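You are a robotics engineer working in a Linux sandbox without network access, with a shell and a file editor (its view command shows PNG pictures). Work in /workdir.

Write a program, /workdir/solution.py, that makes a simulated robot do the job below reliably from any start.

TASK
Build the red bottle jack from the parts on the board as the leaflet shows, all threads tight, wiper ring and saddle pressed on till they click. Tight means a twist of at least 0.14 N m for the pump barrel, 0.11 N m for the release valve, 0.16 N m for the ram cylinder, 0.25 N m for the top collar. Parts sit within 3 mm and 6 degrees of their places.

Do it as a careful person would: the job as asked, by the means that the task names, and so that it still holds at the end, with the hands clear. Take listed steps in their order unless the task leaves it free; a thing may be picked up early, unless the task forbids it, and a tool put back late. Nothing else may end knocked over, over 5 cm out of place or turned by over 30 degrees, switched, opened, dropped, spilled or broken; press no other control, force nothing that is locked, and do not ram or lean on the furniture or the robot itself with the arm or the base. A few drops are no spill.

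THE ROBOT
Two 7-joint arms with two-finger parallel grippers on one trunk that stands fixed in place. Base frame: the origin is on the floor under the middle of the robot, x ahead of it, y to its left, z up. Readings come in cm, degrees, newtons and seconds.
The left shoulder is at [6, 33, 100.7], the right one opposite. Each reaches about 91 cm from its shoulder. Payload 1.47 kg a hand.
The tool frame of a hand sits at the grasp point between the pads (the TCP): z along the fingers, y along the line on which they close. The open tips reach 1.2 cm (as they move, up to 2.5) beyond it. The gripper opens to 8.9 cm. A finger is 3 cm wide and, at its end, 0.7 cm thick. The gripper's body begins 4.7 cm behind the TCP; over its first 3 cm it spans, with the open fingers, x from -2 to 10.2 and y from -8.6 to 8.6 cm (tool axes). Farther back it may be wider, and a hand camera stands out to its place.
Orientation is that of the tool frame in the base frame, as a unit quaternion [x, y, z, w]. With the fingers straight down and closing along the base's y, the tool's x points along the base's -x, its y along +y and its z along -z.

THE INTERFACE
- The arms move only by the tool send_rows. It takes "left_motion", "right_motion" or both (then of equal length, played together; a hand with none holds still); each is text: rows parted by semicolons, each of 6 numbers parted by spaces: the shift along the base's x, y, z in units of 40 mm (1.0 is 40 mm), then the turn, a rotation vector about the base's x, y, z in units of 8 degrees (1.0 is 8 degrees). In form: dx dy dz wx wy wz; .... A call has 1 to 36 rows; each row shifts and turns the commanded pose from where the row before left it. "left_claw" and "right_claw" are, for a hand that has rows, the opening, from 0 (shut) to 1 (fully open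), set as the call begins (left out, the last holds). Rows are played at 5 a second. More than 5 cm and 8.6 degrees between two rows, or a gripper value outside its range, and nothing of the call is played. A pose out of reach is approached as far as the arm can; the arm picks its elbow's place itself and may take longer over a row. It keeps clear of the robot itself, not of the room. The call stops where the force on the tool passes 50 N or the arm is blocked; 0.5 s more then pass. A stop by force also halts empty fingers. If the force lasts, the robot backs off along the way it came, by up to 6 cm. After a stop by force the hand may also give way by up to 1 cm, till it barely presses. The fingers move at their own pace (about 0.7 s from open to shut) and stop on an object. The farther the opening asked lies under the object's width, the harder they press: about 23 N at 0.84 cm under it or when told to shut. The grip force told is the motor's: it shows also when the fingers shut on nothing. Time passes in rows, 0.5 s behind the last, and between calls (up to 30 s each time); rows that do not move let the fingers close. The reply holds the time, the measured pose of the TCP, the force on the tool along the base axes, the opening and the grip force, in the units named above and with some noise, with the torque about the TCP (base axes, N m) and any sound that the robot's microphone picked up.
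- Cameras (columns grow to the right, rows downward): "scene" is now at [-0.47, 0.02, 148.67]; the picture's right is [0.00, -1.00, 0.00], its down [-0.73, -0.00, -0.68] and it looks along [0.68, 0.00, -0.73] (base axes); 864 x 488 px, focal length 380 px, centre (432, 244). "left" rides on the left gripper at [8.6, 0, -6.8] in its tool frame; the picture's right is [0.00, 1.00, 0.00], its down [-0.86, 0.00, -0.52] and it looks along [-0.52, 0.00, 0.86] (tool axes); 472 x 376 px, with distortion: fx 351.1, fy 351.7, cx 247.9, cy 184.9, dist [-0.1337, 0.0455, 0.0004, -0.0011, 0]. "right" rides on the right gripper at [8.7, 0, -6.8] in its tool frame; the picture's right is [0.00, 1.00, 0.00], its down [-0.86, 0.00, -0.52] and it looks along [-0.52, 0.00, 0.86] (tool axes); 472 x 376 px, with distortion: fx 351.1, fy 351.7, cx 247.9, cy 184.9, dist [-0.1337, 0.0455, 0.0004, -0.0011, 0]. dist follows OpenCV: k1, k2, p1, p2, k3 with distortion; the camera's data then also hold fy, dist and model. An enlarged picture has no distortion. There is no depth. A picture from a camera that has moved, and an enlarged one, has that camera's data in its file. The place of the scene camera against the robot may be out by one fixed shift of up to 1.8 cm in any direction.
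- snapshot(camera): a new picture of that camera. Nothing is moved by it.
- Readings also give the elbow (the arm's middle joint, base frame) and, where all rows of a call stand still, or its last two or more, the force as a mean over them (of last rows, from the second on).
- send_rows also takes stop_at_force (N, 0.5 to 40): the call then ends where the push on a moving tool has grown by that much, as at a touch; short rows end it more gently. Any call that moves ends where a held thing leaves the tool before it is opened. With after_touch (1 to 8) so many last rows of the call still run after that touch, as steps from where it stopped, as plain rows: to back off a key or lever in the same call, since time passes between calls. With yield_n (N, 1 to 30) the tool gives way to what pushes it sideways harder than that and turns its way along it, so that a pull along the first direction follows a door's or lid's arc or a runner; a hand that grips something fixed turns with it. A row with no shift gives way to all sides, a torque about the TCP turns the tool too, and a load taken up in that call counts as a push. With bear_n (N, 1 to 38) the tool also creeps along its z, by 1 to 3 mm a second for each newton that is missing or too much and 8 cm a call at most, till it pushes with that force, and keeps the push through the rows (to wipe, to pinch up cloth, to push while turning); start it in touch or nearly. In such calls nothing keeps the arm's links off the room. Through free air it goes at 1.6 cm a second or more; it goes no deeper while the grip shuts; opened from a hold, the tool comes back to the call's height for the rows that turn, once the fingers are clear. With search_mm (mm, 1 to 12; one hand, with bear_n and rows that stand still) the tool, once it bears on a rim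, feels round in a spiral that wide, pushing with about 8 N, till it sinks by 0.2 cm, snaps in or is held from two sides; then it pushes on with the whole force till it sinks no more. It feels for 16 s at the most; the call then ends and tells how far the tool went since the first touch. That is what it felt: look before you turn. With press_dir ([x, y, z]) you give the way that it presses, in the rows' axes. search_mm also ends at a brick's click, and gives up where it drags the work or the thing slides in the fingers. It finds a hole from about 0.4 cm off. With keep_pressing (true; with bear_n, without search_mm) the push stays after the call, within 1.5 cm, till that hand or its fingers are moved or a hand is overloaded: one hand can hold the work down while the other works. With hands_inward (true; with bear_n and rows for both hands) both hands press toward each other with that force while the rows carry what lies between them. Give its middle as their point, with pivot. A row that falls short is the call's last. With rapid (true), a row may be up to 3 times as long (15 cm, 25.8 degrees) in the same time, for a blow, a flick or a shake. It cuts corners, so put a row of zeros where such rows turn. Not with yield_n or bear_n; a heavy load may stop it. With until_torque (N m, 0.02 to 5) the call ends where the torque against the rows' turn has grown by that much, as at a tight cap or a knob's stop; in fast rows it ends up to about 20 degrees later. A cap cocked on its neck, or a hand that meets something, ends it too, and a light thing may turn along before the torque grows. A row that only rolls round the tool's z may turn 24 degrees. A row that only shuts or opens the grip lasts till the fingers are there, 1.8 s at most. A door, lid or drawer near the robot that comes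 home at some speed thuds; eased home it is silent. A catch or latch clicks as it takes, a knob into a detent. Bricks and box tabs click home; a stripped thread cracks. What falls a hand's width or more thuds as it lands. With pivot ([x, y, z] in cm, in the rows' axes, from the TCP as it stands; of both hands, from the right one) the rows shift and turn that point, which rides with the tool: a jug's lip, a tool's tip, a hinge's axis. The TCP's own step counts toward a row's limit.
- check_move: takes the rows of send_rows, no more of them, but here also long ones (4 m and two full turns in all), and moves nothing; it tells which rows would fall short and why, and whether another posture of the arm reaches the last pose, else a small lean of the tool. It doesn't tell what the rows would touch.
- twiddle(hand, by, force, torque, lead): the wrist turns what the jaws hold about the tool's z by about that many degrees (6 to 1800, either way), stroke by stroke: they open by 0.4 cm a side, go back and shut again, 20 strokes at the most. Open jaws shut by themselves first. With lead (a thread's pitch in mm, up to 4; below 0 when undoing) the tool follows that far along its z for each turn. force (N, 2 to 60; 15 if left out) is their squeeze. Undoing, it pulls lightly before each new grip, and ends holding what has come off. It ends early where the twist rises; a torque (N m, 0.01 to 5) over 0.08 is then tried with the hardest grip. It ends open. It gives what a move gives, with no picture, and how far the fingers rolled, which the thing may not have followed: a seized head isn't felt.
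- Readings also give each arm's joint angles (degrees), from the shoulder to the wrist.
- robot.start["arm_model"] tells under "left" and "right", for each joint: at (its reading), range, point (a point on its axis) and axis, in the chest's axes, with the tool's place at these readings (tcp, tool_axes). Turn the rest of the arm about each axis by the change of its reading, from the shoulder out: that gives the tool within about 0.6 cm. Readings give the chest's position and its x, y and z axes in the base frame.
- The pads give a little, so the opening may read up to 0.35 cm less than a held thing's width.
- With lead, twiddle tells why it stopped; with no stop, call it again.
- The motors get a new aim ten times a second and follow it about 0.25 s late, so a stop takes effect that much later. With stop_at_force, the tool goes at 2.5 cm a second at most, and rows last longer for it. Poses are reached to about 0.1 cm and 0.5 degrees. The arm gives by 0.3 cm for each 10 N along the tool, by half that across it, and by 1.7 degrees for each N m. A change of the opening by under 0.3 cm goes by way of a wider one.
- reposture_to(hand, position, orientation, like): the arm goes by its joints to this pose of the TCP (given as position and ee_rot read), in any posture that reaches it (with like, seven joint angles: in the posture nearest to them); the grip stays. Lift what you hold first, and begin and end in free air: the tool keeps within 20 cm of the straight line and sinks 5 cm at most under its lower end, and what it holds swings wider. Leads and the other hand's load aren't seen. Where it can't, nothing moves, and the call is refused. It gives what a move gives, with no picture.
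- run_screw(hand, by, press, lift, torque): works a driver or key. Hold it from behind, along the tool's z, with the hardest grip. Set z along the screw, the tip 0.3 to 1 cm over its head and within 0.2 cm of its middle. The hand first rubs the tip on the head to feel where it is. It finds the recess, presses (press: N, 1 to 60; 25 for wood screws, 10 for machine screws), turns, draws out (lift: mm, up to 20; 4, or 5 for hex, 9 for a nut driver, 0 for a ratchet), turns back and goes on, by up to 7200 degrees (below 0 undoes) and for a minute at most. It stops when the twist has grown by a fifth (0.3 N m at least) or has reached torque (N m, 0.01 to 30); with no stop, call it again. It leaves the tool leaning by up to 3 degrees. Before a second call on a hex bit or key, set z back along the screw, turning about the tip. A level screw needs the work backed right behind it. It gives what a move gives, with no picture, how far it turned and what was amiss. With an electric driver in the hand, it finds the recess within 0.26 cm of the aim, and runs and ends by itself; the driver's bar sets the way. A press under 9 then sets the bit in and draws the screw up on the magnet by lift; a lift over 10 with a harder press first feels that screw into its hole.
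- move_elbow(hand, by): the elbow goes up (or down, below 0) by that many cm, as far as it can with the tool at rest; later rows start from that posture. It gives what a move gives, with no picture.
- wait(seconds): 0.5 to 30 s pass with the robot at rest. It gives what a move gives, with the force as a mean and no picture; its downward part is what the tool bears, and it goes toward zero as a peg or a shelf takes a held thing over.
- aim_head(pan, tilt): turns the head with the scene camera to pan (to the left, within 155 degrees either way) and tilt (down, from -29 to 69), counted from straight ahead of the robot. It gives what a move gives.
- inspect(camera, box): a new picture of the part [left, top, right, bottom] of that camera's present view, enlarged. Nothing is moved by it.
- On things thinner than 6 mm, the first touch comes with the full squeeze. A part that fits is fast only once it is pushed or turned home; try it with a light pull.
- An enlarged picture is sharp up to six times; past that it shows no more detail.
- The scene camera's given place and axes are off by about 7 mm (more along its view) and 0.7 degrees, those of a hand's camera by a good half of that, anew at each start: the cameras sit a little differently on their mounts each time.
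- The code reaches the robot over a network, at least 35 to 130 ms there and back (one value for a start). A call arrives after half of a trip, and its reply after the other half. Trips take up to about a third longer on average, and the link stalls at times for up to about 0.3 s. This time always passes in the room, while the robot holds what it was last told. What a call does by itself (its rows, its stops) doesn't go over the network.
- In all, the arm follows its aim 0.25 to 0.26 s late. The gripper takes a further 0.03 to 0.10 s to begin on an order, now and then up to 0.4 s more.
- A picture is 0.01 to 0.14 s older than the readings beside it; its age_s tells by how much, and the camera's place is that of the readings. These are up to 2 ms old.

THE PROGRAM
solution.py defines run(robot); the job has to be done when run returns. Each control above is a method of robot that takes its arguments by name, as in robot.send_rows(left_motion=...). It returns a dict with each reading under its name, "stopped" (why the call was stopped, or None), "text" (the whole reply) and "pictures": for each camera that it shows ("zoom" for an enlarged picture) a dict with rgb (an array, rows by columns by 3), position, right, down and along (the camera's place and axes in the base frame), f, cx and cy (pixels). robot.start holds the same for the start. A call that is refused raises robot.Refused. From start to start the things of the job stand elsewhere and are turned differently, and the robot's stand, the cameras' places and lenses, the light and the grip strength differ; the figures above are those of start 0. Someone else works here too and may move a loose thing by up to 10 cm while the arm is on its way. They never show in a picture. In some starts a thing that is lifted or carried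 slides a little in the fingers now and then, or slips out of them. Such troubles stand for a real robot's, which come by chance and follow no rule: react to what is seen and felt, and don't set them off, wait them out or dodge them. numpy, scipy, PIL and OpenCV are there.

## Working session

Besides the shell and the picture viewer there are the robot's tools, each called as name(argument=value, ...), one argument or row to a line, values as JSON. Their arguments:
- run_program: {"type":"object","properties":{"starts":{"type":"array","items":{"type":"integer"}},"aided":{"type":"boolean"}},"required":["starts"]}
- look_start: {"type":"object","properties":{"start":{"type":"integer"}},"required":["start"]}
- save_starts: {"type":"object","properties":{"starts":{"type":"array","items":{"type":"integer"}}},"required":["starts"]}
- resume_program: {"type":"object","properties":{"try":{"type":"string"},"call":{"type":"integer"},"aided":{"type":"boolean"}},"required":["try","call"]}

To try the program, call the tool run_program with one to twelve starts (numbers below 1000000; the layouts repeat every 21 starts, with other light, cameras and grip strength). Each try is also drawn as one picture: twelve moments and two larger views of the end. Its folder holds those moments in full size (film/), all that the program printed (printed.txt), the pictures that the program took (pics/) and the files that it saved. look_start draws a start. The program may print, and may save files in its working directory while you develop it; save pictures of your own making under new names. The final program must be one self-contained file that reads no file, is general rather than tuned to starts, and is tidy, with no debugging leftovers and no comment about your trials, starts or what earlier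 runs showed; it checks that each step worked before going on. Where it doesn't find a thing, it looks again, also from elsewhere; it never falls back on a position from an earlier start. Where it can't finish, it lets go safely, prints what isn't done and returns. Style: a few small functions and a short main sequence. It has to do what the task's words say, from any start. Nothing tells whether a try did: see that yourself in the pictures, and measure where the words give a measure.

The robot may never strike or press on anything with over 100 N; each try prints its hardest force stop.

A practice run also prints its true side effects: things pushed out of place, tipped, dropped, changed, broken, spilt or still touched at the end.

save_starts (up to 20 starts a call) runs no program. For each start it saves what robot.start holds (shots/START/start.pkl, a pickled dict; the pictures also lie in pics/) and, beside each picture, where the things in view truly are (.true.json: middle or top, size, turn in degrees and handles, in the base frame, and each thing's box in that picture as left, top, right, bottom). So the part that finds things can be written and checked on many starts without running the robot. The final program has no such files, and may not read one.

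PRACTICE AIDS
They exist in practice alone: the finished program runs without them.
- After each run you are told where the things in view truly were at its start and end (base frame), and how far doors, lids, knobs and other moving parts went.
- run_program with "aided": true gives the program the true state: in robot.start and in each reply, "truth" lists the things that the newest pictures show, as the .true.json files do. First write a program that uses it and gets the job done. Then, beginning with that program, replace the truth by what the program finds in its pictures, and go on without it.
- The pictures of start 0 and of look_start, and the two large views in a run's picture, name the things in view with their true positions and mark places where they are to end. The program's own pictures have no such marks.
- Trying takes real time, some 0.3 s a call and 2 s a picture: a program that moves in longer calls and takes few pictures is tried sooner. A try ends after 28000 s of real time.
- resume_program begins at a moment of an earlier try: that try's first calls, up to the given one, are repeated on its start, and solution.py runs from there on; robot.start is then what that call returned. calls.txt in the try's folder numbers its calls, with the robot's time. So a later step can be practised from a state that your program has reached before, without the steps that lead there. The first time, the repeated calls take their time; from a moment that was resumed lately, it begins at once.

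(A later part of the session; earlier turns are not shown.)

```bash
cd /workdir/dev; cat src/d_view.py src/e_fit.py src/f_find.py src/g_site.py
```

```text
# ---------------------------------------------------------------- pictures

def sample(image, pixels):
    """The image's values at pixel coordinates (..., 2), interpolated."""
    flat = pixels.reshape(-1, 2).astype('f4')
    padded = np.resize(flat, (-(-max(len(flat), 1) // 1024), 1024, 2))
    values = cv2.remap(image, padded, None, cv2.INTER_LINEAR, borderMode=cv2.BORDER_REPLICATE)
    return values.reshape((-1,) + image.shape[2:])[:len(flat)].reshape(pixels.shape[:-1] + image.shape[2:])


class View:
    """A picture without lens distortion, and the pose of the camera that took it."""

    def __init__(self, camera, picture):
        self.camera = camera
        self.focal = np.array([picture['f'], picture.get('fy', picture['f'])])
        self.centre = np.array([picture['cx'], picture['cy']]) - 0.5
        self.rgb = np.ascontiguousarray(picture['rgb'])
        self.matrix = np.vstack([np.c_[np.diag(self.focal), self.centre], UP])
        if 'dist' in picture:
            self.rgb = cv2.undistort(self.rgb, self.matrix, np.array(picture['dist'], float))
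        self.given = np.eye(4)
        self.given[:3] = np.transpose([picture[key] for key in ('right', 'down', 'along', 'position')])
        self.pose = self.given
        self.blockers, self.board_colour = [], None

    @cached_property
    def tones(self):
        """Brightness and two colour differences, weighted so that a shadow counts less than a change of colour."""
        mix = np.array([[0.3, 0.4, 0.3], [1.5, -1.5, 0], [1, 1, -2]], 'f4')
        return cv2.GaussianBlur(self.rgb.astype('f4') @ mix.T, (0, 0), 0.7)

    @cached_property
    def colours(self):
        return colour_layers(self)

    @cached_property
    def unblocked(self):
        mask = np.ones(self.rgb.shape[:2], 'u1')
        for solid in self.blockers:
            corners = carry(solid.pose, np.transpose(grid(*[(-1, 1)] * 3)) * (solid.size + 0.15))
            if ((corners - self.eye) @ self.pose[:3, 2]).min() > 1:
                cv2.fillConvexPoly(mask, cv2.convexHull(self.pixels(corners).astype('i4')), 0)
        return mask

    def shows(self, points, others=()):
        inside = (np.abs(self.pixels(points) / self.rgb.shape[1::-1] - 0.5) < 0.485).all(1)
        solids = [*others, *self.blockers]
        if solids and inside.any():
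            middle = points.mean(0)
            way = unit(self.eye - middle)
            aside = length(np.cross([solid.pose[:3, 3] for solid in solids] - middle, way)) - length(points - middle).max()
            near = itertools.compress(solids, aside < length(np.array([solid.size for solid in solids])))
            inside[inside] = ~hidden(near, points[inside] + 0.25 * way, self.eye, 0.1)
        return inside

    @property
    def eye(self):
        return self.pose[:3, 3]

    def pixels(self, points):
        local = (points - self.eye) @ self.pose[:3, :3]
        return local[..., :2] / np.maximum(local[..., 2:], 0.1) * self.focal + self.centre

    def local_rays(self, pixels):
        flat = (pixels - self.centre) / self.focal
        return unit(np.concatenate([flat, np.ones_like(flat[..., :1])], -1))

    def rays(self, pixels):
        return self.local_rays(pixels) @ self.pose[:3, :3].T


def red_and_yellow(view):
    """Two maps of a picture that are 1 where it is red, or yellow, and -1 where it is not."""
    red, green, blue = np.moveaxis(np.log(view.rgb.astype('f4') + 12), -1, 0)
    is_red = (red - green > 0.55) & (green - blue < 0.3)
    maps = np.dstack([is_red * 2 - 1, np.clip((green - blue - 0.22) * 6, -1, 1) * (red - green < 0.45)])
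    return np.pad(cv2.GaussianBlur(maps.astype('f4'), (0, 0), 1.2)[1:-1, 1:-1], ((1, 1), (1, 1), (0, 0)))


def find_board(views):
    """The board's rough pose: a red base with a grey ring, on a yellow board. The first view has to show it."""
    head, maps = views[0], [red_and_yellow(view) for view in views]
    x, y = grid(np.arange(-17.25, 10), np.arange(-31.5, 32))
    on_base, by_base = (abs(x) < 3.5) & (abs(y) < 6.6), (abs(x) < 6.5) & (abs(y) < 9.5)
    on_ring, on_board = abs(np.hypot(x, y) - 1.95) < 0.4, (abs(x + 3.5) < 10) & (abs(y) < 28)
    points = np.c_[x, y, 2.0 * on_base + 1.3 * on_ring]
    weights = np.c_[np.where(on_base & ~on_ring, 4, -2 * by_base), np.where(on_board, 1, -1.5) * ~by_base]

    def poses(ray, depth, yaw):
        return shift(*np.moveaxis(head.eye + np.multiply.outer(depth, ray) - 2 * UP, -1, 0)) @ turn(z=yaw)

    def score(pose):
        seen = sum(sample(layers, view.pixels(carry(pose, points))) for view, layers in zip(views, maps))
        return (seen * weights).sum() / np.abs(weights).sum()

    _, _, stats, middles = cv2.connectedComponentsWithStats((maps[0][..., 0] > 0).astype('u1'))
    guesses = []
    for area, middle in zip(stats[1:, cv2.CC_STAT_AREA], middles[1:]):
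        depth = head.focal[0] * np.sqrt(75 / area)
        if 40 < depth < 180:
            guesses.extend(poses(head.rays(middle), *grid(depth * np.arange(0.6, 1.4, 0.04), np.arange(0, 360, 7.5))))
    if not guesses:
        return None
    guess = max(guesses, key=score)
    found = optimize.minimize(lambda v: -score(guess @ shift(*v[:3]) @ turn(z=v[3])), np.zeros(4), method='Nelder-Mead',
                              options={'initial_simplex': 2 * np.eye(5, 4)})
    trace('board score', -found.fun)  # DEV
    return guess @ shift(*found.x[:3]) @ turn(z=found.x[3]) if -found.fun > 0.35 else None


def calibrate(views):
    """How each camera truly sits on its mount: the rays to features seen twice have to meet."""
    sift = cv2.SIFT_create(nfeatures=1200, contrastThreshold=0.015, enable_precise_upscale=True)
    found = [sift.detectAndCompute(cv2.cvtColor(view.rgb, cv2.COLOR_RGB2GRAY), None) for view in views]
    rays = [view.local_rays(cv2.KeyPoint_convert(points)) for view, (points, _) in zip(views, found)]
    matches = [(i, j, rays[i][best.queryIdx], rays[j][best.trainIdx])
               for i, j in itertools.combinations(range(len(views)), 2) if length(views[i].eye - views[j].eye) > 3
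               for best, second in cv2.BFMatcher().knnMatch(found[i][1], found[j][1], k=2)
               if best.distance < 0.75 * second.distance]
    first, second, first_rays, second_rays = map(np.array, zip(*matches))
    cameras, which = np.unique([view.camera for view in views], return_inverse=True)
    poses = np.array([view.pose for view in views])

    def mounts(values):
        values = values.reshape(-1, 6).T
        return shift(*values[:3]) @ turn(*values[3:])

    def misses(values, chosen=slice(None)):
        true = poses @ mounts(values)[which]
        one, two = true[first[chosen]], true[second[chosen]]
        a = np.einsum('nij,nj->ni', one[:, :3, :3], first_rays[chosen])
        b = np.einsum('nij,nj->ni', two[:, :3, :3], second_rays[chosen])
        between, normal = two[:, :3, 3] - one[:, :3, 3], np.cross(a, b)
        miss = (between * normal).sum(1) / np.hypot(length(np.cross(between, a)), length(np.cross(between, b)))
        depth = (np.cross(between, b) * normal).sum(1) / (length(normal) ** 2 + 1e-12)
        return 350 * miss, one[:, 2, 3] + depth * a[:, 2]

    values = np.zeros(6 * len(cameras))
    for limit in (16, 6, 2, 1):
        miss, height = misses(values)
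        good = (np.abs(miss) < limit) & (np.abs(height - 4) < 13)
        values = optimize.least_squares(lambda v: np.r_[misses(v, good)[0], np.tile(0.05 * v, 60)], values,
                                        loss='cauchy', f_scale=limit / 4).x
    trace('calibration', good.sum(), len(good), misses(values, good)[0].std(), values)  # DEV
    return dict(zip(cameras, mounts(values)))


# ---------------------------------------------------------------- fitting shapes to pictures

LEVEL, UPRIGHT = np.eye(6)[[0, 1, 5]], np.eye(6)[[0, 1, 2, 5]]


def visible_edges(pieces, pose, view, others, spacing):
    """Points of a shape's outline that a view can show, and the way outward at each, in the shape's frame."""
    eye = carry(inverse(pose), [view.eye])[0]
    points, outward = map(np.vstack, zip(*[piece.outline(eye, spacing) for piece in pieces]))
    seen = ~hidden(pieces, points, eye)
    seen[seen] = view.shows(carry(pose, points[seen]), others)
    return points[seen], outward[seen]


def nearest_edges(view, points, outward, reach):
    """For each point of an outline, how far outward the picture has an edge, and how clear that is."""
    step = np.maximum(0.6 * length(points - view.eye)[:, None] / view.focal[0], reach / 5)
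    middle = view.pixels(points)
    across = view.pixels(points + step * outward) - middle
    along = view.pixels(points + step * unit(np.cross(outward, points - view.eye))) - middle
    line = (middle[:, None] + np.arange(-13, 14)[:, None] * across[:, None]).astype('f4')
    tones = sum(sample(view.tones, line + side * along[:, None].astype('f4')) for side in (-1.5, 1.5))
    slope = length(tones[:, 4:] + tones[:, 3:-1] - tones[:, 1:-3] - tones[:, :-4]) / (tones[..., :1].mean(1) + 40)
    before, here, after = slope[:, :-2], slope[:, 1:-1], slope[:, 2:]
    clear = (here > before) * (here >= after) * here ** 2 / (here * slope.max(1, keepdims=True) + 0.15 ** 2)
    best = np.arange(len(points)), (clear * np.exp(-np.arange(-10, 11) ** 2 / 50)).argmax(1)
    between = (after[best] - before[best]) / (4 * here[best] - 2 * before[best] - 2 * after[best] + 1e-9)
    return (best[1] - 10 + between.clip(-1, 1)) * step[:, 0], clear[best]


def fit(pieces, pose, views, others, reaches, spacing, freedom=np.eye(6), doubt=6.0):
    """Move a shape from a guess till its outline lies on the pictures' edges; gives (the share that does, the pose).

    Each round looks for edges within one of the reaches. The rows of freedom are the twists it may use.
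    The share counts a length `doubt` of outline as missed, so that a glimpse proves little."""
    centre = [np.mean([piece.pose[:3, 3] for piece in pieces], axis=0)]
    for count, reach in enumerate(reaches):
        if count % 3 == 0:
            edges = [(view, *visible_edges(pieces, pose, view, others, spacing)) for view in views]
        placed = [(view, carry(pose, points), outward @ pose[:3, :3].T) for view, points, outward in edges if len(points)]
        if not placed:
            return 0.0, pose
        points, outward, offset, clear = map(np.concatenate, zip(*[(*edge[1:], *nearest_edges(*edge, reach)) for edge in placed]))
        middle = carry(pose, centre)[0]
        effect, change = np.c_[outward, np.cross(points - middle, outward)] @ freedom.T, np.zeros(len(freedom))
        for scale in (2, 1, 0.5, 0.4):
            weight = clear / (1 + ((offset - effect @ change) / (scale * reach)) ** 2) ** 2
            change = np.linalg.solve(effect.T * weight @ effect + 0.2 * np.eye(len(change)), effect.T * weight @ offset)
        twist = change @ freedom
        pose = shift(*middle + twist[:3]) @ turn(*np.degrees(twist[3:])) @ shift(*-middle) @ pose
    fit.last = carry(inverse(pose), points), outward @ pose[:3, :3], offset - effect @ change, clear  # DEV
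    return np.sum(clear * np.exp(-0.5 * ((offset - effect @ change) / (0.8 * reach)) ** 2)) / (len(points) + doubt / spacing), pose


# ---------------------------------------------------------------- finding things

COLOURS = ('red', 'blue', 'yellow', 'steel', 'black')
FIELD = np.array([[-21.0, -42.0, BENCH], [27.0, 42.0, 15.0]])
CELL = 0.3
GROUND = np.dstack(np.meshgrid(*[np.arange(low, high - 0.01, CELL) for low, high in FIELD.T[:2]], [0], indexing='ij'))


def ramp(values, low, high):
    return np.clip((values - low) / (high - low), 0, 1)


def colour_layers(view):
    """How well each pixel fits each of the parts' colours, judged against the board's own colour."""
    red, green, blue = np.moveaxis(np.log(cv2.GaussianBlur(view.rgb.astype('f4'), (0, 0), 1) + 12) - view.board_colour, -1, 0)
    reddish, yellowish, light = red - green, green - blue, (red + green) / 2
    is_blue = ramp(red - blue, -0.65, -0.85)
    grey = ramp(red - blue, 0, -0.5) * (1 - is_blue)
    layers = [ramp(reddish, 0.22, 0.45), is_blue, ramp(red - blue, 0.06, 0.2) * (yellowish > 0), grey, grey * ramp(light, 0, -0.9)]
    return (255 * np.dstack(layers)).astype('u1')


def sweep(views, pictures, heights, cell):
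    """For each height, the sum of the views' pictures as they fall on that level of the field."""
    rows, columns, _ = np.rint(np.ptp(FIELD, axis=0) / cell).astype(int)
    pictures = [picture * view.unblocked[..., None] for view, picture in zip(views, pictures)]
    for z in heights:
        level = np.array([[0, cell, FIELD[0, 0]], [cell, 0, FIELD[0, 1]], [0, 0, z], [0, 0, 1]])
        yield sum(cv2.warpPerspective(picture, view.matrix @ inverse(view.pose)[:3] @ level, (columns, rows),
                                      flags=cv2.INTER_LINEAR | cv2.WARP_INVERSE_MAP).astype('f4', copy=False)
                  for view, picture in zip(views, pictures))


def colour_volume(views):
    """For each colour and each point of the field, the share of the views that show that colour there."""
    pictures = (np.dstack([view.colours, view.unblocked]) for view in views)
    levels = sweep(views, pictures, np.arange(*FIELD[:, 2], CELL), CELL)
    return np.stack([np.moveaxis(level[..., :-1] / (level[..., -1:] + 0.3), -1, 0).astype('u1') for level in levels], axis=1)


def fine_detail(view):
    """A picture's pattern at the scale of a few mm, evened out in strength, and its power."""
    scale = view.focal[0] / length(view.eye)
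    smooth = cv2.GaussianBlur(np.log(view.rgb.astype('f4') + 12), (0, 0), 0.08 * scale)
    detail = smooth - cv2.GaussianBlur(smooth, (0, 0), 0.3 * scale)
    detail /= np.sqrt(cv2.GaussianBlur(length(detail) ** 2, (0, 0), 0.3 * scale) + 0.02 ** 2)[..., None]
    return np.dstack([detail, length(detail) ** 2])


def relief(views):
    """The height of each cell of the field: the level at which the views' fine detail agrees best."""
    heights, agreement = np.arange(BENCH, 6, 0.2), []
    for level in sweep(views, map(fine_detail, views), heights, CELL / 2):
        joint, own = (cv2.GaussianBlur(power, (0, 0), 2)[::2, ::2] for power in (length(level[..., :3]) ** 2, level[..., 3]))
        agreement.append((joint - own) / (own + 1))
    return ndimage.median_filter(np.where(np.max(agreement, 0) > 1.2, heights[np.argmax(agreement, 0)], BENCH), 5)


def resting_places(fixtures):
    """The heights on which a part may rest, each with the cells of the field where it can."""
    x, y, _ = np.moveaxis(GROUND, -1, 0)
    free = (x > BENCH_EDGE) & (x < 22) & (np.abs(y) < 40) & (distance(fixtures + BASE, GROUND + 0.1 * UP) > 0.3)
    beyond = np.abs(BOARD.local(GROUND))[..., :2] - BOARD.half[:2]
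    beyond = beyond.max(-1)
    return [(BENCH, free & (beyond > 0)), (0, free & (beyond < 1.5)),
            (1.2, free & (distance(HOLDERS, GROUND + UP) < 1.8)), (2, distance(BASE, GROUND + UP) < 0)]


def likely_poses(part, volume, places, tilt, headings):
    """The poses of one tilt at which the part's shape matches a lump of its colours, as (score, pose)."""
    size = np.max([piece.size for piece in part.pieces], axis=0) * [1, 1, 0] + 0.7
    points = np.random.default_rng(0).uniform(-size, size + part.height * UP, (4000, 3))
    gaps = np.array([piece.distance(points, hollow=piece.bore > part.height) for piece in part.pieces])
    inside, around = np.flatnonzero(gaps.min(0) < -0.08)[:40], np.flatnonzero(np.abs(gaps.min(0) - 0.45) < 0.2)[:80]
    colours = np.array([COLOURS.index(piece.colour) for piece in part.pieces])[gaps.argmin(0)]
    rows, columns, margin = *volume.shape[2:], int(8.5 / CELL)
    padded = {colour: np.pad(volume[colour], ((0, 20), (margin, margin), (margin, margin)), 'edge') for colour in set(colours)}

    def mean(pose, chosen):
        both = carry(pose, np.vstack([points[chosen], points[chosen] * [-1, -1, 1]]))
        cells = np.rint((both - BENCH * UP) / CELL).astype(int) + [margin, margin, 0]
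        above = [padded[colour][z, x:x + rows, y:y + columns] for colour, (x, y, z) in zip(np.tile(colours[chosen], 2), cells) if z > 0]
        return sum(above, np.zeros((rows, columns), 'u2')) / (255 * len(above))

    found = []
    for turned in turn(z=np.arange(headings) * 360 / headings + 90) @ turn(y=tilt) @ shift(0, 0, -part.height / 2):
        for floor, area in places:
            pose = raised(turned, floor - carry(turned, points[gaps.min(0) < 0])[:, 2].min())
            match = (mean(pose, inside) - 0.95 * mean(pose, around)) * area
            peaks = (match == cv2.dilate(match, np.ones((7, 7)))) & (match > 0.25 * match.max())
            order = np.argsort(-match[peaks])[:12]
            found += zip(match[peaks][order], shift(*GROUND[peaks][order].T) @ pose)
    return found


def standing_poses(part, views, places):
    """Where the views show two upright edges as far apart as the part is wide, as (score, pose).

    This finds a polished shaft, which mirrors the colours round it."""
    feet = np.vstack([GROUND[area] + floor * UP for floor, area in places])
    axes = (feet[:, None] + np.linspace(*part.ends, 8)[1:-1]).astype('f4')
    total, count = 0, 12
    for view in views:
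        middle = view.pixels(axes)
        across = view.pixels(axes + unit(np.cross(UP, feet - view.eye))[:, None]) - middle
        offsets = np.add.outer((-part.width / 2, part.width / 2), (-0.25, 0.25)).ravel()
        left, _, right = length(np.diff([sample(view.tones, middle + offset * across) for offset in offsets], axis=0))
        shown = sample(np.pad(view.unblocked, 1), middle + 1)
        total, count = total + (ramp(np.minimum(left, right), 8, 30) * shown).sum(1), count + shown.sum(1)
    chosen = np.argsort(-total / count)[:200]
    return zip((total / count)[chosen], shift(*feet[chosen].T))


def colour_contrast(part, pose, views, others):
    """How much better the part's colours fit just inside its outline than just outside."""
    steps = [np.zeros(1)]
    for view in views:
        points, outward = visible_edges(part.pieces, pose, view, others, 0.4)
        eye = carry(inverse(pose), [view.eye])[0]
        if len(points):
            colour = np.array([COLOURS.index(piece.colour) for piece in part.pieces])[
                np.argmin([piece.distance(points - 0.15 * outward) for piece in part.pieces], axis=0)]
            inner, outer = (sample(view.colours, view.pixels(carry(pose, points + step * outward))) / 255 for step in (-0.18, 0.3))
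            against_air = ~hidden(part.pieces, points + 0.3 * outward + 9 * unit(points - eye), eye)
            steps.append((inner - outer)[np.arange(len(points)), colour][against_air])
    return np.concatenate(steps).mean()


def square(part, pose):
    """The nearest pose in which the part stands upright or lies level."""
    lean, middle = lean_to(pose[:3, 2]), part.middle(pose)
    return shift(*middle) @ turn(*unit(lean) * 90 * np.rint(length(lean) / 90) - lean) @ shift(*-middle) @ pose


def match(part, guess, views, others, reaches, freedom=np.eye(6), doubt=6.0):
    """Fit a part from a guess; gives (a score in which edges and colours count, the pose)."""
    share, pose = fit(part.pieces, guess, views, others, reaches, part.spacing, freedom, doubt)
    return share + min(colour_contrast(part, pose, views, others), 0.5), pose


def refine(part, guess, views, others):
    """Match a part at rest: it has to touch something, and most likely stands upright or lies level."""
    score, pose = match(part, guess, views, others, (0.5, 0.4, 0.3, 0.2, 0.15, 0.1))
    squared_score, squared = match(part, square(part, pose), views, others, (0.2, 0.15, 0.1), UPRIGHT)
    score, pose = best([(score, pose), (squared_score + 0.05, squared)])
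    gap = distance(others, carry(pose, part.skin)).min()
    upright = right_way_round(part, pose, None)
    sunk_in = part.is_over_seat(upright) and upright[2, 3] > part.heights.seated - 0.4
    return score - 0.5 * ramp(gap if sunk_in else abs(gap), 0.15, 0.7), pose


def right_way_round(part, pose, former):
    """Of a reversible part: it points as it formerly did, or stands on its foot, or has toppled away from the board."""
    axis, away = pose[:3, 2], np.diff(BOARD.distance(carry(pose, part.ends)))[0] / part.height
    evidence = (0 if former is None else axis @ former[:3, 2]) + 0.5 * axis[2] + 0.2 * away
    return part.reversed(pose) if part.reversible and evidence < 0 else pose


def dropped(part, pose, others):
    """The pose moved up or down a little, till the part just rests on something."""
    lifts = np.arange(-1.5, 0.5, 0.05)
    gaps = distance(others, carry(raised(pose, lifts), part.skin)).min(1)
    return raised(pose, lifts[np.argmax(gaps > -0.04)]) if gaps.max() > -0.04 else pose


def alike(part, pose, other):
    return length(part.middle(pose) - part.middle(other)) < 1 and angle_between(pose[:3, 2], other[:3, 2]) < 35


def distinct(part, matches):
    """The poses of (score, pose) matches, best first, without those that repeat a better one."""
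    kept = []
    for _, pose in sorted(matches, key=lambda match: -match[0]):
        if not any(alike(part, pose, other) for other in kept):
            kept.append(pose)
            yield pose


def search(part, views, volume, places, others):
    """The best matches of a resting part in the views, as (score, pose)."""
    guesses, rough = [part.holder] * (part.holder is not None) + [part.seat(height) for height in set(part.heights)], []
    if part.height > 10:
        guesses += itertools.islice(distinct(part, standing_poses(part, views, places)), 3)
    for tilt, headings, count in ((0, 1, 8), (180, 1, 3), (25, 8, 3), (55, 12, 4), (88, 16 + 2 * int(part.height), 8)):
        poses = distinct(part, likely_poses(part, volume, places, tilt, headings))
        guesses += itertools.islice((pose for pose in poses if distance(others, part.middle(pose)) > 0.2), count)
    for guess in guesses:
        useful = [view for view in views if view.shows(part.middle(guess)[None], others)[0]][:10]
        share, pose = fit(part.pieces, dropped(part, guess, others), useful, (), (0.6, 0.4, 0.2), 1.5 * part.spacing, LEVEL)
        rough.append((share + min(colour_contrast(part, pose, useful, ()), 0.5), pose))
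    return [refine(part, pose, views, others) for pose in itertools.islice(distinct(part, rough), 6)]


# ---------------------------------------------------------------- the workplace

class Site:
    """The robot at the bench, and all that it has seen there."""

    def __init__(self, robot):
        self.robot = robot
        self.arms = [Arm(robot, 'left'), Arm(robot, 'right')]
        self.from_robot = np.eye(4)
        self.mounts, self.board_colours = {}, {}
        self.finders = {camera: View(camera, picture) for camera, picture in robot.start['pictures'].items()}
        self.lenses = {arm.name: inverse(arm.pose) @ self.finders[arm.name].given for arm in self.arms}
        self.leaflet = [ROOM_FOR_LEAFLET]
        self.poses, self.turned, self.fitted, self.shunned = {}, {}, [], []
        self.clutter = np.full((2, 2, 2), 9.0)

    def reframe(self, origin, views=()):
        """Count all poses from a new origin."""
        change = inverse(origin)
        for member in (self, *self.arms):
            member.from_robot = change @ member.from_robot
        for view in views:
            view.pose, view.blockers = change @ view.pose, [solid.at(change) for solid in view.blockers]

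    def solids(self, without=None):
        parts = [solid for part, pose in self.poses.items() if part is not without for solid in part.solids(pose)]
        return [BENCH_TOP, BOARD, *VICE, *self.leaflet, *HOLDERS, *BASE, *parts]

    def clearance(self, centres, radii, arm, without, far):
        """The free room round spheres that ride with an arm: up to the known things, and up to the loose clutter."""
        solids = self.solids(without) + [BACK_OF_BENCH] + [solid.grown(3) for solid in self.other(arm).solids()]
        room = np.empty(centres.shape[:-1])
        for chosen, radius in ((radii < 1.2, 1.2), (radii >= 1.2, 7.2)):
            room[:, chosen] = distance(solids, centres[:, chosen], radius + far)
        cells = np.moveaxis((centres - FIELD[0]) / CELL, -1, 0)
        return room - radii, ndimage.map_coordinates(self.clutter, cells, order=0, cval=9.0) - radii

    def other(self, arm):
        return self.arms[arm is self.arms[0]]

    def snapshot(self, camera):
        return self.view(camera, self.robot.snapshot(camera=camera))

    def view(self, camera, reply):
        view = View(camera, *reply['pictures'].values())
        view.pose = self.from_robot @ view.given @ self.mounts.get(camera, np.eye(4))
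        view.blockers = [solid for arm in self.arms for solid in arm.solids() if solid.distance(view.eye) > 1]
        view.board_colour = self.board_colours.get(camera)
        return view

    def close_ups(self, points, cameras=('scene', 'left', 'right'), margin=1.5):
        """Enlarged pictures of some points, by each camera that has them in view."""
        self.finders['scene'].pose = self.from_robot @ self.finders['scene'].given
        for arm in self.arms:
            self.finders[arm.name].pose = arm.pose @ self.lenses[arm.name]
        views = []
        for finder in map(self.finders.get, cameras):
            pixels, size = finder.pixels(points), finder.rgb.shape[1::-1]
            border = margin * finder.focal[0] / length(points.mean(0) - finder.eye) + 8
            box = np.clip([pixels.min(0) - border, pixels.max(0) + border], 0, size).astype(int)
            if finder.shows(points).mean() > 0.1:
                views.append(self.view(finder.camera, self.robot.inspect(camera=finder.camera, box=box.ravel().tolist())))
        return views

    def map_clutter(self, views):
        """Note how far each point is from the unknown things that lie round the board."""
        heights = relief(views)
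        known = distance([solid for solid in self.solids() if solid is not BENCH_TOP], GROUND + heights[..., None] * UP) < 0.9
        known |= (BOARD.distance(GROUND.reshape(-1, 3)).reshape(heights.shape) < 0.5) | (GROUND[..., 0] < BENCH_EDGE + 1)
        heights = ndimage.grey_opening(np.where(known, BENCH, heights), 3)
        filled = (heights[..., None] > np.arange(*FIELD[:, 2], CELL)) & (heights[..., None] > BENCH + 0.3)
        self.clutter = CELL * (ndimage.distance_transform_edt(~filled) - ndimage.distance_transform_edt(filled))
        self.heights = heights  # DEV
```

```bash
cd /workdir/dev; cat src/h_plan.py src/i_look.py
```

```text
# ---------------------------------------------------------------- planning

PLAY = 0.9
SPIN = 15
SPINS = turn(z=np.arange(0, 360, SPIN))
DETOUR, BLOCKED = 3.0, 1e4
ABOVE_ALL = 17.0
ON_PAD = np.array([(-1.25, 0.25), (-1.05, 0.45), (-0.65, 0.25), (0, 0.25), (0.65, 0.25),
                   (1.25, 0.15), (1.25, 0.35), (1.25, 0.7), (1.25, 1.3)])
Move = namedtuple('Move', 'cost part arm grip width start goal final')


def pinches(part, frame, half, width, pitches):
    """Tool poses that close along a frame's y on a stretch of its z, with their width and a cost for how little they hold."""
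    tip, balls = tip_reach(width), hand_balls(width)
    depths = [depth for depth in (0.35, 0.55, 0.8, 1.2, 1.8, 2.6, 4, 6, 8) if 0.25 * half < depth < 2 * half]
    side, pitch, spot, depth = grid((-1, 1), pitches, range(len(ON_PAD)), depths)
    poses = shift(0, 0, half - depth) @ turn(y=side * pitch) @ FINGERS_DOWN @ shift(-side * ON_PAD[spot, 0], 0, ON_PAD[spot, 1] - tip)
    x, _, z = np.moveaxis(carry(inverse(poses), np.outer(np.linspace(-half, half, 41), UP)), -1, 0)
    held = 2 * half * ramp(np.minimum(1.5 - np.abs(x), 2 - np.abs(z - tip + 2)), 0, 0.3).mean(1)
    room = distance(part.pieces, carry(frame @ poses, balls[:, :3]), 6.0) - balls[:, 3] + np.where(balls[:, 2] > -6, 0.02, -0.4)
    good = (held > 0.25) & (room.min(1) > 0)
    return frame @ poses[good], np.full(good.sum(), width), 0.8 / held[good] + 0.1 * np.abs(ON_PAD[spot[good], 0])


@cache
def grips(part):
    """All pinches of a part: across its handle, or at a cost by the edges of its wing or by its two ends."""
    handle, pitches = part.handle, np.r_[0:60:10, 60:181:15, 80, 85]
    kinds = [pinches(part, handle.pose, handle.half[2], part.width, pitches)]
    if not part.round:
        kinds.append(pinches(part, handle.pose @ turn(z=90), handle.half[2], 2 * handle.size[0], pitches))
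    if part.width < part.height < 7:
        kinds.append(pinches(part, shift(0, 0, part.height / 2) @ turn(x=90), 0.4, part.height, (0, 90)))
    poses, widths, loose = map(np.concatenate, zip(*kinds))
    return poses, widths, loose + 2 * (widths != part.width)


def crowding(site, arm, poses, balls, without=None, margin=0.0):
    """For each tool pose, a cost for how little room the arm has there. Only loose clutter may be brushed."""
    if len(poses) > 2000:
        return np.concatenate([crowding(site, arm, half, balls, without, margin) for half in np.array_split(poses, 2)])
    forearm = np.linspace(*arm.posture(poses)[:2], 6, axis=1)
    centres, radii = np.hstack([carry(poses, balls[:, :3]), forearm]), np.r_[balls[:, 3], [5.5] * 6]
    wanted = np.r_[0.15 + 0.045 * length(balls[:, [0, 2]] - [0, 2.5]), [2.0] * 6]
    room, loose = site.clearance(centres, radii, arm, without, 1.8 + np.max(margin))
    tight = ((wanted + margin) / room.clip(1e-3)).max(1).clip(max=8)
    return np.where((room > 0.4 * wanted).all(1), tight ** 2 + tight + 7 * (wanted + 0.1 - loose).max(1).clip(0), BLOCKED)


def awkwardness(site, arm, part, width, poses, lift=3.0):
    """The cost of holding a part with the tool at each pose and lifting it; infinite where that can't be done."""
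    lean, balls = angle_between(poses[..., :3, 2], -UP), hand_balls(width, PLAY)
    cost = np.where(lean < 105, (lean / 65) ** 2, np.inf)
    for some in (balls[:16:5], balls[16::9]):
        room = distance(site.solids(part), carry(poses[cost < np.inf], some[:, :3]), some[:, 3].max() + 0.1) - some[:, 3]
        cost[cost < np.inf] += np.where(room.min(1) > 0.05, 0, np.inf)
    for height in (0, lift):
        cost[cost < np.inf] += arm.strain(raised(poses[cost < np.inf], height)) / 2
    cost[cost < np.inf] += crowding(site, arm, poses[cost < np.inf], balls, part)
    for failed in site.shunned:
        cost += 5 * np.exp(-length((poses - failed)[..., 3]) / 1.5 - np.abs(poses - failed)[..., :3].max((-1, -2)) / 0.5)
    return np.where(cost < BLOCKED, cost, np.inf)


def best_strokes(part, cost):
    """From a grip's cost at each spin: the cost of the best stroke through each, and how far it goes on and back."""
    on, back = (np.maximum.accumulate([np.roll(cost, way * step, -1) for step in range(15)]) for way in (1, -1))
    spans = [(a, b) for a in range(2, 15) for b in range(15 - a) if part.round or (a + b) * SPIN == 180]
    total = np.array([1.5 * np.maximum(on[a], back[b]) + 13 / (a + b) + 3 / a - 1.2 for a, b in spans])
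    return total.min(0), SPIN * np.array(spans)[total.argmin(0)]


class Station:
    """A place for a part: for each arm and grip, the cost of holding it there and its pose with the best spin."""

    def __init__(self, site, part, pose, seat=False, wanted=True, drops=(0,)):
        self.site, self.part, self.seat = site, part, seat
        tools, widths, loose = grips(part)
        poses = np.vstack([raised(pose, drop) @ SPINS for drop in (part.drops if seat else drops)])
        lift = part.heights.clear + 0.6 - pose[2, 3] if seat else 3.0
        costs = np.full((len(site.arms), len(tools), len(poses)), np.inf)
        for arm, cost, useful in zip(site.arms, costs, np.broadcast_to(wanted, costs.shape[:2])):
            for width in set(widths):
                chosen = useful & (widths == width)
                cost[chosen] = awkwardness(site, arm, part, width, poses @ tools[chosen, None], lift)
        if seat and part.twist:
            costs = best_strokes(part, costs)[0]
        costs += (2 if seat else 5) * (poses[:, 2, 3] - pose[2, 3])
        if not part.round:
            costs[..., SPIN * np.arange(len(poses)) % 180 > 0] = np.inf
        lever = np.abs(carry(tools, [UP])[:, 0, 2] - part.height / 2) * length(pose[:2, 2])
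        self.cost, self.poses = costs.min(-1) + loose / 2 + (lever / 2.5) ** 2, poses[costs.argmin(-1)]

    def move_to(self, goal):
        total, (tools, widths, _) = self.cost + goal.cost, grips(self.part)
        arm, grip = np.unravel_index(total.argmin(), total.shape)
        return Move(total[arm, grip], self.part, self.site.arms[arm], tools[grip], widths[grip],
                    self.poses[arm, grip], goal.poses[arm, grip], goal.seat)


def rests(site, part):
    """Poses in which the part could be put down on free spots of the board, to be gripped anew."""
    around = [solid for solid in site.solids(part) if solid not in (BOARD, BENCH_TOP)]
    x, y = grid(np.arange(-10, 4.5), np.arange(-25, 26))
    for turned in [np.eye(4), *turn(z=np.arange(0, 360, 45)) @ turn(x=90)]:
        turned = turned @ shift(0, 0, -part.height / 2)
        poses = shift(x, y, -carry(turned, part.skin)[:, 2].min()) @ turned
        from_edge = (BOARD.half - np.abs(BOARD.local(part.middle(poses))))[:, :2].min(1)
        room = np.minimum(distance(around, carry(poses, part.skin), 5.0).min(1), from_edge - part.width / 2)
        for quarter in range(-2, 2):
            here = room * (y // 14 == quarter)
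            if here.max() > 0.9:
                yield poses[here.argmax()]


def easiest_rest(site, arm):
    """Where to put the held part down, with the grip as it is."""
    poses = np.reshape([rest @ SPINS for rest in rests(site, arm.part)], (-1, 4, 4))
    cost = awkwardness(site, arm, arm.part, arm.width, poses @ inverse(arm.held))
    if not np.isfinite(cost).any():
        raise Trouble(f'there is no room to put the {arm.part.name} down')
    return poses[cost.argmin()]


def way_to_seat(site, part, pose):
    """The cheapest way to bring a part to its seat, with up to two new grips, as (-cost, its first move)."""
    if part.is_engaged(pose):
        start = seat = Station(site, part, part.seat(pose[2, 3], heading(pose[:3, 0])), seat=True)
    else:
        start = Station(site, part, pose)
        seat = Station(site, part, part.seat(part.heights.seated if part.twist else part.heights.free), seat=True)
    direct = start.move_to(seat)
    options = [(-direct.cost, direct)]
    if direct.cost > start.cost.min() + seat.cost.min() + DETOUR + 1:
        wanted = (start.cost < start.cost.min() + 6) | (seat.cost < seat.cost.min() + 6)
        stations = [Station(site, part, rest, False, wanted, (0,) if rest[2, 2] > 0.5 else (0, 0.6)) for rest in rests(site, part)]
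        last = [DETOUR + station.move_to(seat).cost for station in stations]
        for station, at_once in zip(stations, last):
            move = start.move_to(station)
            later = min(DETOUR + station.move_to(other).cost + cost for other, cost in zip(stations, last))
            options.append((-move.cost - min(at_once, later), move))
    way_to_seat.last = start.cost.min(), seat.cost.min(), direct.cost, -best(options)[0]  # DEV
    return best(options)


def ways_to_make_room(site, part):
    """Moves that set aside a loose neighbour of the part or of its seat, each with the cost of all that follows."""
    busy = np.array([part.middle(site.poses[part]), part.seat(0)[:3, 3]])
    for other, pose in site.poses.items():
        if other not in (part, *site.fitted) and length(busy - other.middle(pose)).min() < 6 + other.height:
            cleared = copy.copy(site)
            cleared.poses = {kept: site.poses[kept] for kept in site.poses if kept is not other}
            score, start = way_to_seat(cleared, part, site.poses[part])[0], Station(site, other, pose)
            for rest in rests(site, other):
                if abs(rest[2, 2] - pose[2, 2]) < 0.6 and length(busy - other.middle(rest)).min() > 7 + other.height:
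                    move = start.move_to(Station(site, other, rest, wanted=start.cost < start.cost.min() + 3))
                    yield score - move.cost - DETOUR, move


def plan(site, part):
    """The next move toward fitting a part. If that is very awkward, room is made, or a plain part goes in end for end."""
    options = [way_to_seat(site, part, site.poses[part])]
    plan.last = way_to_seat.last  # DEV
    if best(options)[0] < -16:
        options += ways_to_make_room(site, part)
    if best(options)[0] < -30 and part.reversible and not part.twist:
        score, move = way_to_seat(site, part, part.reversed(site.poses[part]))
        options.append((score - 12, move))
    score, move = best(options)
    if score == -np.inf:
        raise Trouble(f'there is no room to take the {part.name} and fit it')
    return move


def moving_balls(arm):
    """Spheres that cover a hand and its load."""
    load = carry(arm.held, arm.part.skin[::2]) if arm.part else np.zeros((0, 3))
    return np.vstack([hand_balls(round(arm.opening, 1)), np.c_[load, np.zeros(len(load))]])


def risks(site, arm, poses):
    """For each step of a way, a cost for what it passes closely and how it strains the arm. Only its ends need be tight."""
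    steps = np.arange(1, len(poses))
    margin = np.minimum(0.6 * np.minimum(steps, steps[::-1] - 1), 2)[:, None]
    near = crowding(site, arm, poses[1:], moving_balls(arm), margin=margin)
    return (near - 1.2).clip(0) + 0.5 * arm.strain(poses[1:]).clip(max=60) + 0.1


def righted(pose, share):
    """The tool pose with a share of its lean taken away."""
    return shift(*pose[:3, 3]) @ turn(*-share * lean_to(-pose[:3, 2])) @ shift(*-pose[:3, 3]) @ pose


def route(site, arm, goal):
    """Poses from here to the goal: up as far as is needed, across, and down, or else round what is in the way."""
    def way(stops):
        poses = np.array([arm.pose, *arm.within_reach(arm.path([arm.pose, *stops, goal]))[1:-1], goal])
        return -risks(site, arm, poses).sum(), stops, poses

    ends, dice = (arm.pose, goal), np.random.default_rng(0)
    heights = max(end[2, 3] for end in ends) + np.array([-40, -22, -15, -8, -3, 0, 2, 4, 7, 11, 16, 22])
    found = best(way([raised(end, max(0, height - end[2, 3])) for end in ends]) for height in heights)
    for attempt in range(300):
        if attempt > 2 * (-found[0] - 8):
            break
        stops, which = list(found[1]), attempt % 2
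        if attempt % 4 < 2:
            stops[which] = shift(*dice.normal(0, 9, 2), dice.uniform(1, 25)) @ righted(ends[which], dice.uniform(-0.3, 1))
        else:
            stops[which] = shift(*dice.normal(0, 2, 3)) @ righted(stops[which], dice.normal(0, 0.2))
        found = best([found, way(stops)])
    if found[0] < -25: trace('  ROUTE', -found[0], attempt)  # DEV
    return found[2]


def travel(site, arm, goal, anyhow=False):
    """Go to a pose by the best route, warily where it runs low or close to something."""
    poses = route(site, arm, goal)
    risk = risks(site, arm, poses)
    if (risk.max() > BLOCKED / 2 and not anyhow) or not arm.can_follow(poses):
        raise Trouble(f'the {arm.name} arm finds no way to its goal')
    low = carry(poses[1:], moving_balls(arm)[:, :3])[..., 2].min(1) < ABOVE_ALL
    rising = unit(np.diff(poses[:, :3, 3], axis=0))[:, 2] > 0.9
    arm.follow(poses, (low & ~rising) | (risk > 30))


def park(site, arm):
    """Take an empty hand to its parking pose, and untwist the arm if it has got into an odd posture."""
    goal = arm.parking_pose(np.zeros(3))
    try:
        travel(site, arm, goal, anyhow=True)
    except Trouble:
        trace('PARK TROUBLE', DEV['calls'])  # DEV
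        arm.feel(arm.within_reach(raised(arm.pose, max(0, 32 - arm.pose[2, 3]))), 7, 0.5)
        arm.reposture(goal)
    if arm.parked_joints is None:
        arm.parked_joints = arm.reading('joint angles')
    if np.abs(arm.reading('joint angles') - arm.parked_joints).max() > 75:
        arm.reposture(goal)
    arm.rest(opening=OPEN)


# ---------------------------------------------------------------- looking

TOUR = ((-7, 27, -110, 0), (8, 26, -40, 12), (-5, 27, 10, 25), (4, 25, 80, 12),
        (-8, 16, 140, 0), (6, 9, 50, 20), (-6, 8, -20, 28), (2, 6, -100, 8))
SURE, LIKELY = 0.85, 0.68
EASIEST_FIRST = [PARTS[number] for number in (6, 8, 7, 9, 3, 5, 4, 0, 10, 2, 1)]


def face_board(site):
    """Take the hands out of the head's view, find the board and turn the head to it."""
    head = site.finders['scene']
    for arm in site.arms:
        arm.go(raised(arm.pose, max(0, arm.shoulder[2] + 18 - arm.pose[2, 3])), arm.parking_pose(head.eye + 90 * head.pose[:3, 2]))
    pan, tilt = site.robot.start['head pan, tilt']
    for aside in (0, 30, -30, 70, -70):
        site.robot.aim_head(pan=pan + aside, tilt=tilt)
        head = site.snapshot('scene')
        board = find_board([head, site.snapshot('left'), site.snapshot('right')])
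        if board is not None:
            way = carry(board, [[-2, 0, 0]])[0] - head.eye
            site.robot.aim_head(pan=float(heading(way)), tilt=float(angle_between(way, UP) - 90))
            site.finders['scene'] = View('scene', site.robot.snapshot(camera='scene')['pictures']['scene'])
            site.reframe(board)
            return
    raise Trouble('the board is not in sight')


def point_camera(site, arm, target, roll, least_lean, least_reach):
    """Aim a hand's camera at a point from high above the work; tell whether the arm could."""
    bearing = heading(target - arm.shoulder)
    lean, reach = grid(np.arange(least_lean, 60, 3), np.arange(least_reach, 56, 2))
    poses = viewing_pose(target, np.outer(lean, carry(turn(z=bearing), [[0, -1, 0]])), bearing + roll, reach)
    poses = poses[(poses[:, 2, 3] > 20) & (arm.strain(poses) < 0.3)]
    for pose in poses[crowding(site, arm, poses, hand_balls(OPEN), margin=2) < 2][:1]:
        with contextlib.suppress(Trouble):
            travel(site, arm, pose)
            arm.rest()
            return True
    trace('  no vantage', arm.name, target, roll, len(poses))  # DEV
    return False


def tour(site):
    """Pictures of the whole work area from many sides."""
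    views = []
    for arm in site.arms:
        park(site, arm)
    for y, cameras in ((22, ['scene']), (-22, ['scene']), (0, ['scene', 'left', 'right'])):
        views += site.close_ups(np.transpose(grid((-18, 17), (y - 17, y + 17), (BENCH, 4))), cameras, margin=0)
    near = [arm for arm in site.arms if length(arm.shoulder[:2]) < 84]
    for side in (1, -1):
        arm = max(near or site.arms, key=lambda arm: arm.side * side)
        for x, y, roll, lean in TOUR:
            if point_camera(site, arm, np.array([x, y * side, 0]), roll * side, lean, 38):
                views.append(site.snapshot(arm.name))
        park(site, arm)
    return views


def look_around(site, points):
    """Enlarged pictures of some points from above, by the nearer hand, from three sides."""
    middle, views = points.mean(0), []
    arm = min(site.arms, key=lambda arm: length(arm.shoulder - middle))
    for roll, lean in ((-100, 10), (0, 15), (100, 10)):
        if point_camera(site, arm, middle, roll, lean, 26):
            views += site.close_ups(points, [arm.name])
    park(site, arm)
    return views


def fit_board(views):
    """The board's exact pose, from the edges of the base and the holders."""
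    board = np.eye(4)
    for _ in range(2):
        share, board = best(fit([*BASE, BOARD], guess, views, [], (1, 0.7, 0.5, 0.3, 0.3, 0.2), 1, UPRIGHT)
                            for guess in shift(*grid((-1.5, 0, 1.5), (-1.5, 0, 1.5), (-0.7, 0.7))) @ board)
        trace('board', share, board[:3, 3])  # DEV
    if share < 0.5:
        raise Trouble('the base of the jack is not in sight')
    return fit([*BASE, *HOLDERS, BOARD], board, views, [], (0.3, 0.2, 0.2, 0.1, 0.1, 0.1), 0.5, UPRIGHT)[1]


def take_bearings(site, views):
    """From the first tour: the cameras' true mounts, the board's exact pose and colour, and the leaflet's place."""
    site.mounts = calibrate(views)
    for view in views:
        view.pose = view.pose @ site.mounts[view.camera]
    site.reframe(fit_board(views), views)
    trace('board ERR', (site.from_robot @ true_board(start_number()))[:3, 3], len(views))  # DEV
    top = np.transpose(grid(np.arange(-12, 6, 1.5), np.arange(-27, 28, 1.5), 0))
    for camera in site.mounts:
        colours = np.vstack([sample(view.rgb, view.pixels(top[view.shows(top)])) for view in views if view.camera == camera])
        site.board_colours[camera] = np.log(np.median(colours, axis=0) + 12).astype('f4')
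    for view in views:
        view.board_colour = site.board_colours[view.camera]
    share, leaflet = best(fit(LEAFLET, shift(x, y), views, [], (2, 2, 1, 0.5, 0.3, 0.2), 1, LEVEL)
                          for x in (-4, -1) for y in range(50, 61, 3))
    trace('leaflet', share, leaflet[:2, 3])  # DEV
    if share > 0.4:
        site.leaflet = [solid.at(leaflet) for solid in LEAFLET]


def recognise(site, part, guesses, views):
    """The best (score, pose) that the guesses lead to, or a look-alike of it."""
    others = site.solids(part)
    found = best(refine(part, guess, views, others) for guess in guesses)
    return best([found, *[refine(part, guess, views, others) for guess in part.look_alikes(found[1])]])


def examine(site, part, guesses):
    """Look closely at a place where the part may be, from more sides if in doubt; gives the best (score, pose)."""
    points = carry(guesses[0], part.skin)
    views = site.close_ups(points)
    score, pose = recognise(site, part, guesses, views)
    note('examine', part, pose, views, score)  # DEV
    if score < SURE or abs(pose[2, 2]) < 0.999:
        views += look_around(site, points)
        score, pose = recognise(site, part, [*guesses, *pose @ shift(0, 0, (-0.3, 0, 0.3))], views)
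        note('around', part, pose, views, score)  # DEV
    if score < LIKELY:
        leans = turn(*grid((-24, -12, 0, 12, 24), (-24, -12, 0, 12, 24)))
        tipped = np.vstack([shift(*end) @ leans @ shift(*-end) @ pose for end in carry(pose, part.ends)])
        rough = [match(part, guess, views, (), (0.6, 0.4, 0.2)) for guess in tipped]
        score, pose = recognise(site, part, [pose, best(rough)[1]], views)
        note('tipped', part, pose, views, score)  # DEV
    return score, pose


def find_parts(site, views):
    """Find all the loose parts anew in the pictures of a tour, and map what else lies about."""
    former, site.poses = site.poses, {part: site.poses[part] for part in site.fitted}
    volume, places = colour_volume(views), resting_places(VICE + site.leaflet)
    matches = {}
    for part in EASIEST_FIRST:
        if part not in site.fitted:
            matches[part] = list(distinct(part, search(part, views, volume, places, site.solids())))
            site.poses[part] = matches[part][0]
    for part, poses in matches.items():
        seen = []
        while poses and len(seen) < 3 and not any(score > SURE for score, _ in seen):
            near = [length(part.middle(pose) - part.middle(poses[0])) < 1.5 for pose in poses]
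            seen.append(examine(site, part, list(itertools.compress(poses, near))))
            poses = list(itertools.compress(poses, np.logical_not(near)))
        site.poses[part] = right_way_round(part, best(seen)[1], former.get(part))
    site.map_clutter(views)


def is_still_there(site, part):
    """Look again at a loose part, and note any small shift."""
    views = site.close_ups(carry(site.poses[part], part.skin))
    score, pose = recognise(site, part, [site.poses[part]], views)
    note('still', part, pose, views, score)  # DEV
    if score > LIKELY and length(carry(pose, part.ends) - carry(site.poses[part], part.ends)).max() < 0.25:
        return True
    score, pose = examine(site, part, [site.poses[part]])
    if score > LIKELY:
        site.poses[part] = pose
    return score > LIKELY


def locate(site, part):
    """Make sure of a part's place; if it has gone from there, search the bench."""
    for _ in range(3):
        if part in site.poses and is_still_there(site, part):
            return
        print(f'Looking for the {part.name}.')
        find_parts(site, tour(site))
    raise Trouble(f'the {part.name} is nowhere to be seen')


def is_seated(site, part):
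    """Look at a part that was let go at its seat: note where it is now, and tell whether it is home."""
    left_at = site.poses[part]
    home = part.seat(part.heights.seated, heading(left_at[:3, 0]))
    guesses = raised(home, np.arange(0, max(left_at[2, 3] - home[2, 3], 0) + 0.7, 0.3))
    points, others, views = carry(home, part.skin), site.solids(part), []
    for look, freedom in ((site.close_ups, UPRIGHT), (partial(look_around, site), np.eye(6))):
        views += look(points)
        score, pose = best(match(part, guess, views, others, (0.2, 0.15, 0.1), freedom, doubt=2) for guess in guesses)
        note('seated', part, pose, views, score, (pose - home)[:3, 3])  # DEV
        if score > LIKELY and length(carry(pose - home, part.ends))[1] < 0.25:
            site.poses[part] = home
            return True
    site.poses[part] = pose
    if score < LIKELY:
        del site.poses[part]
    return False
```

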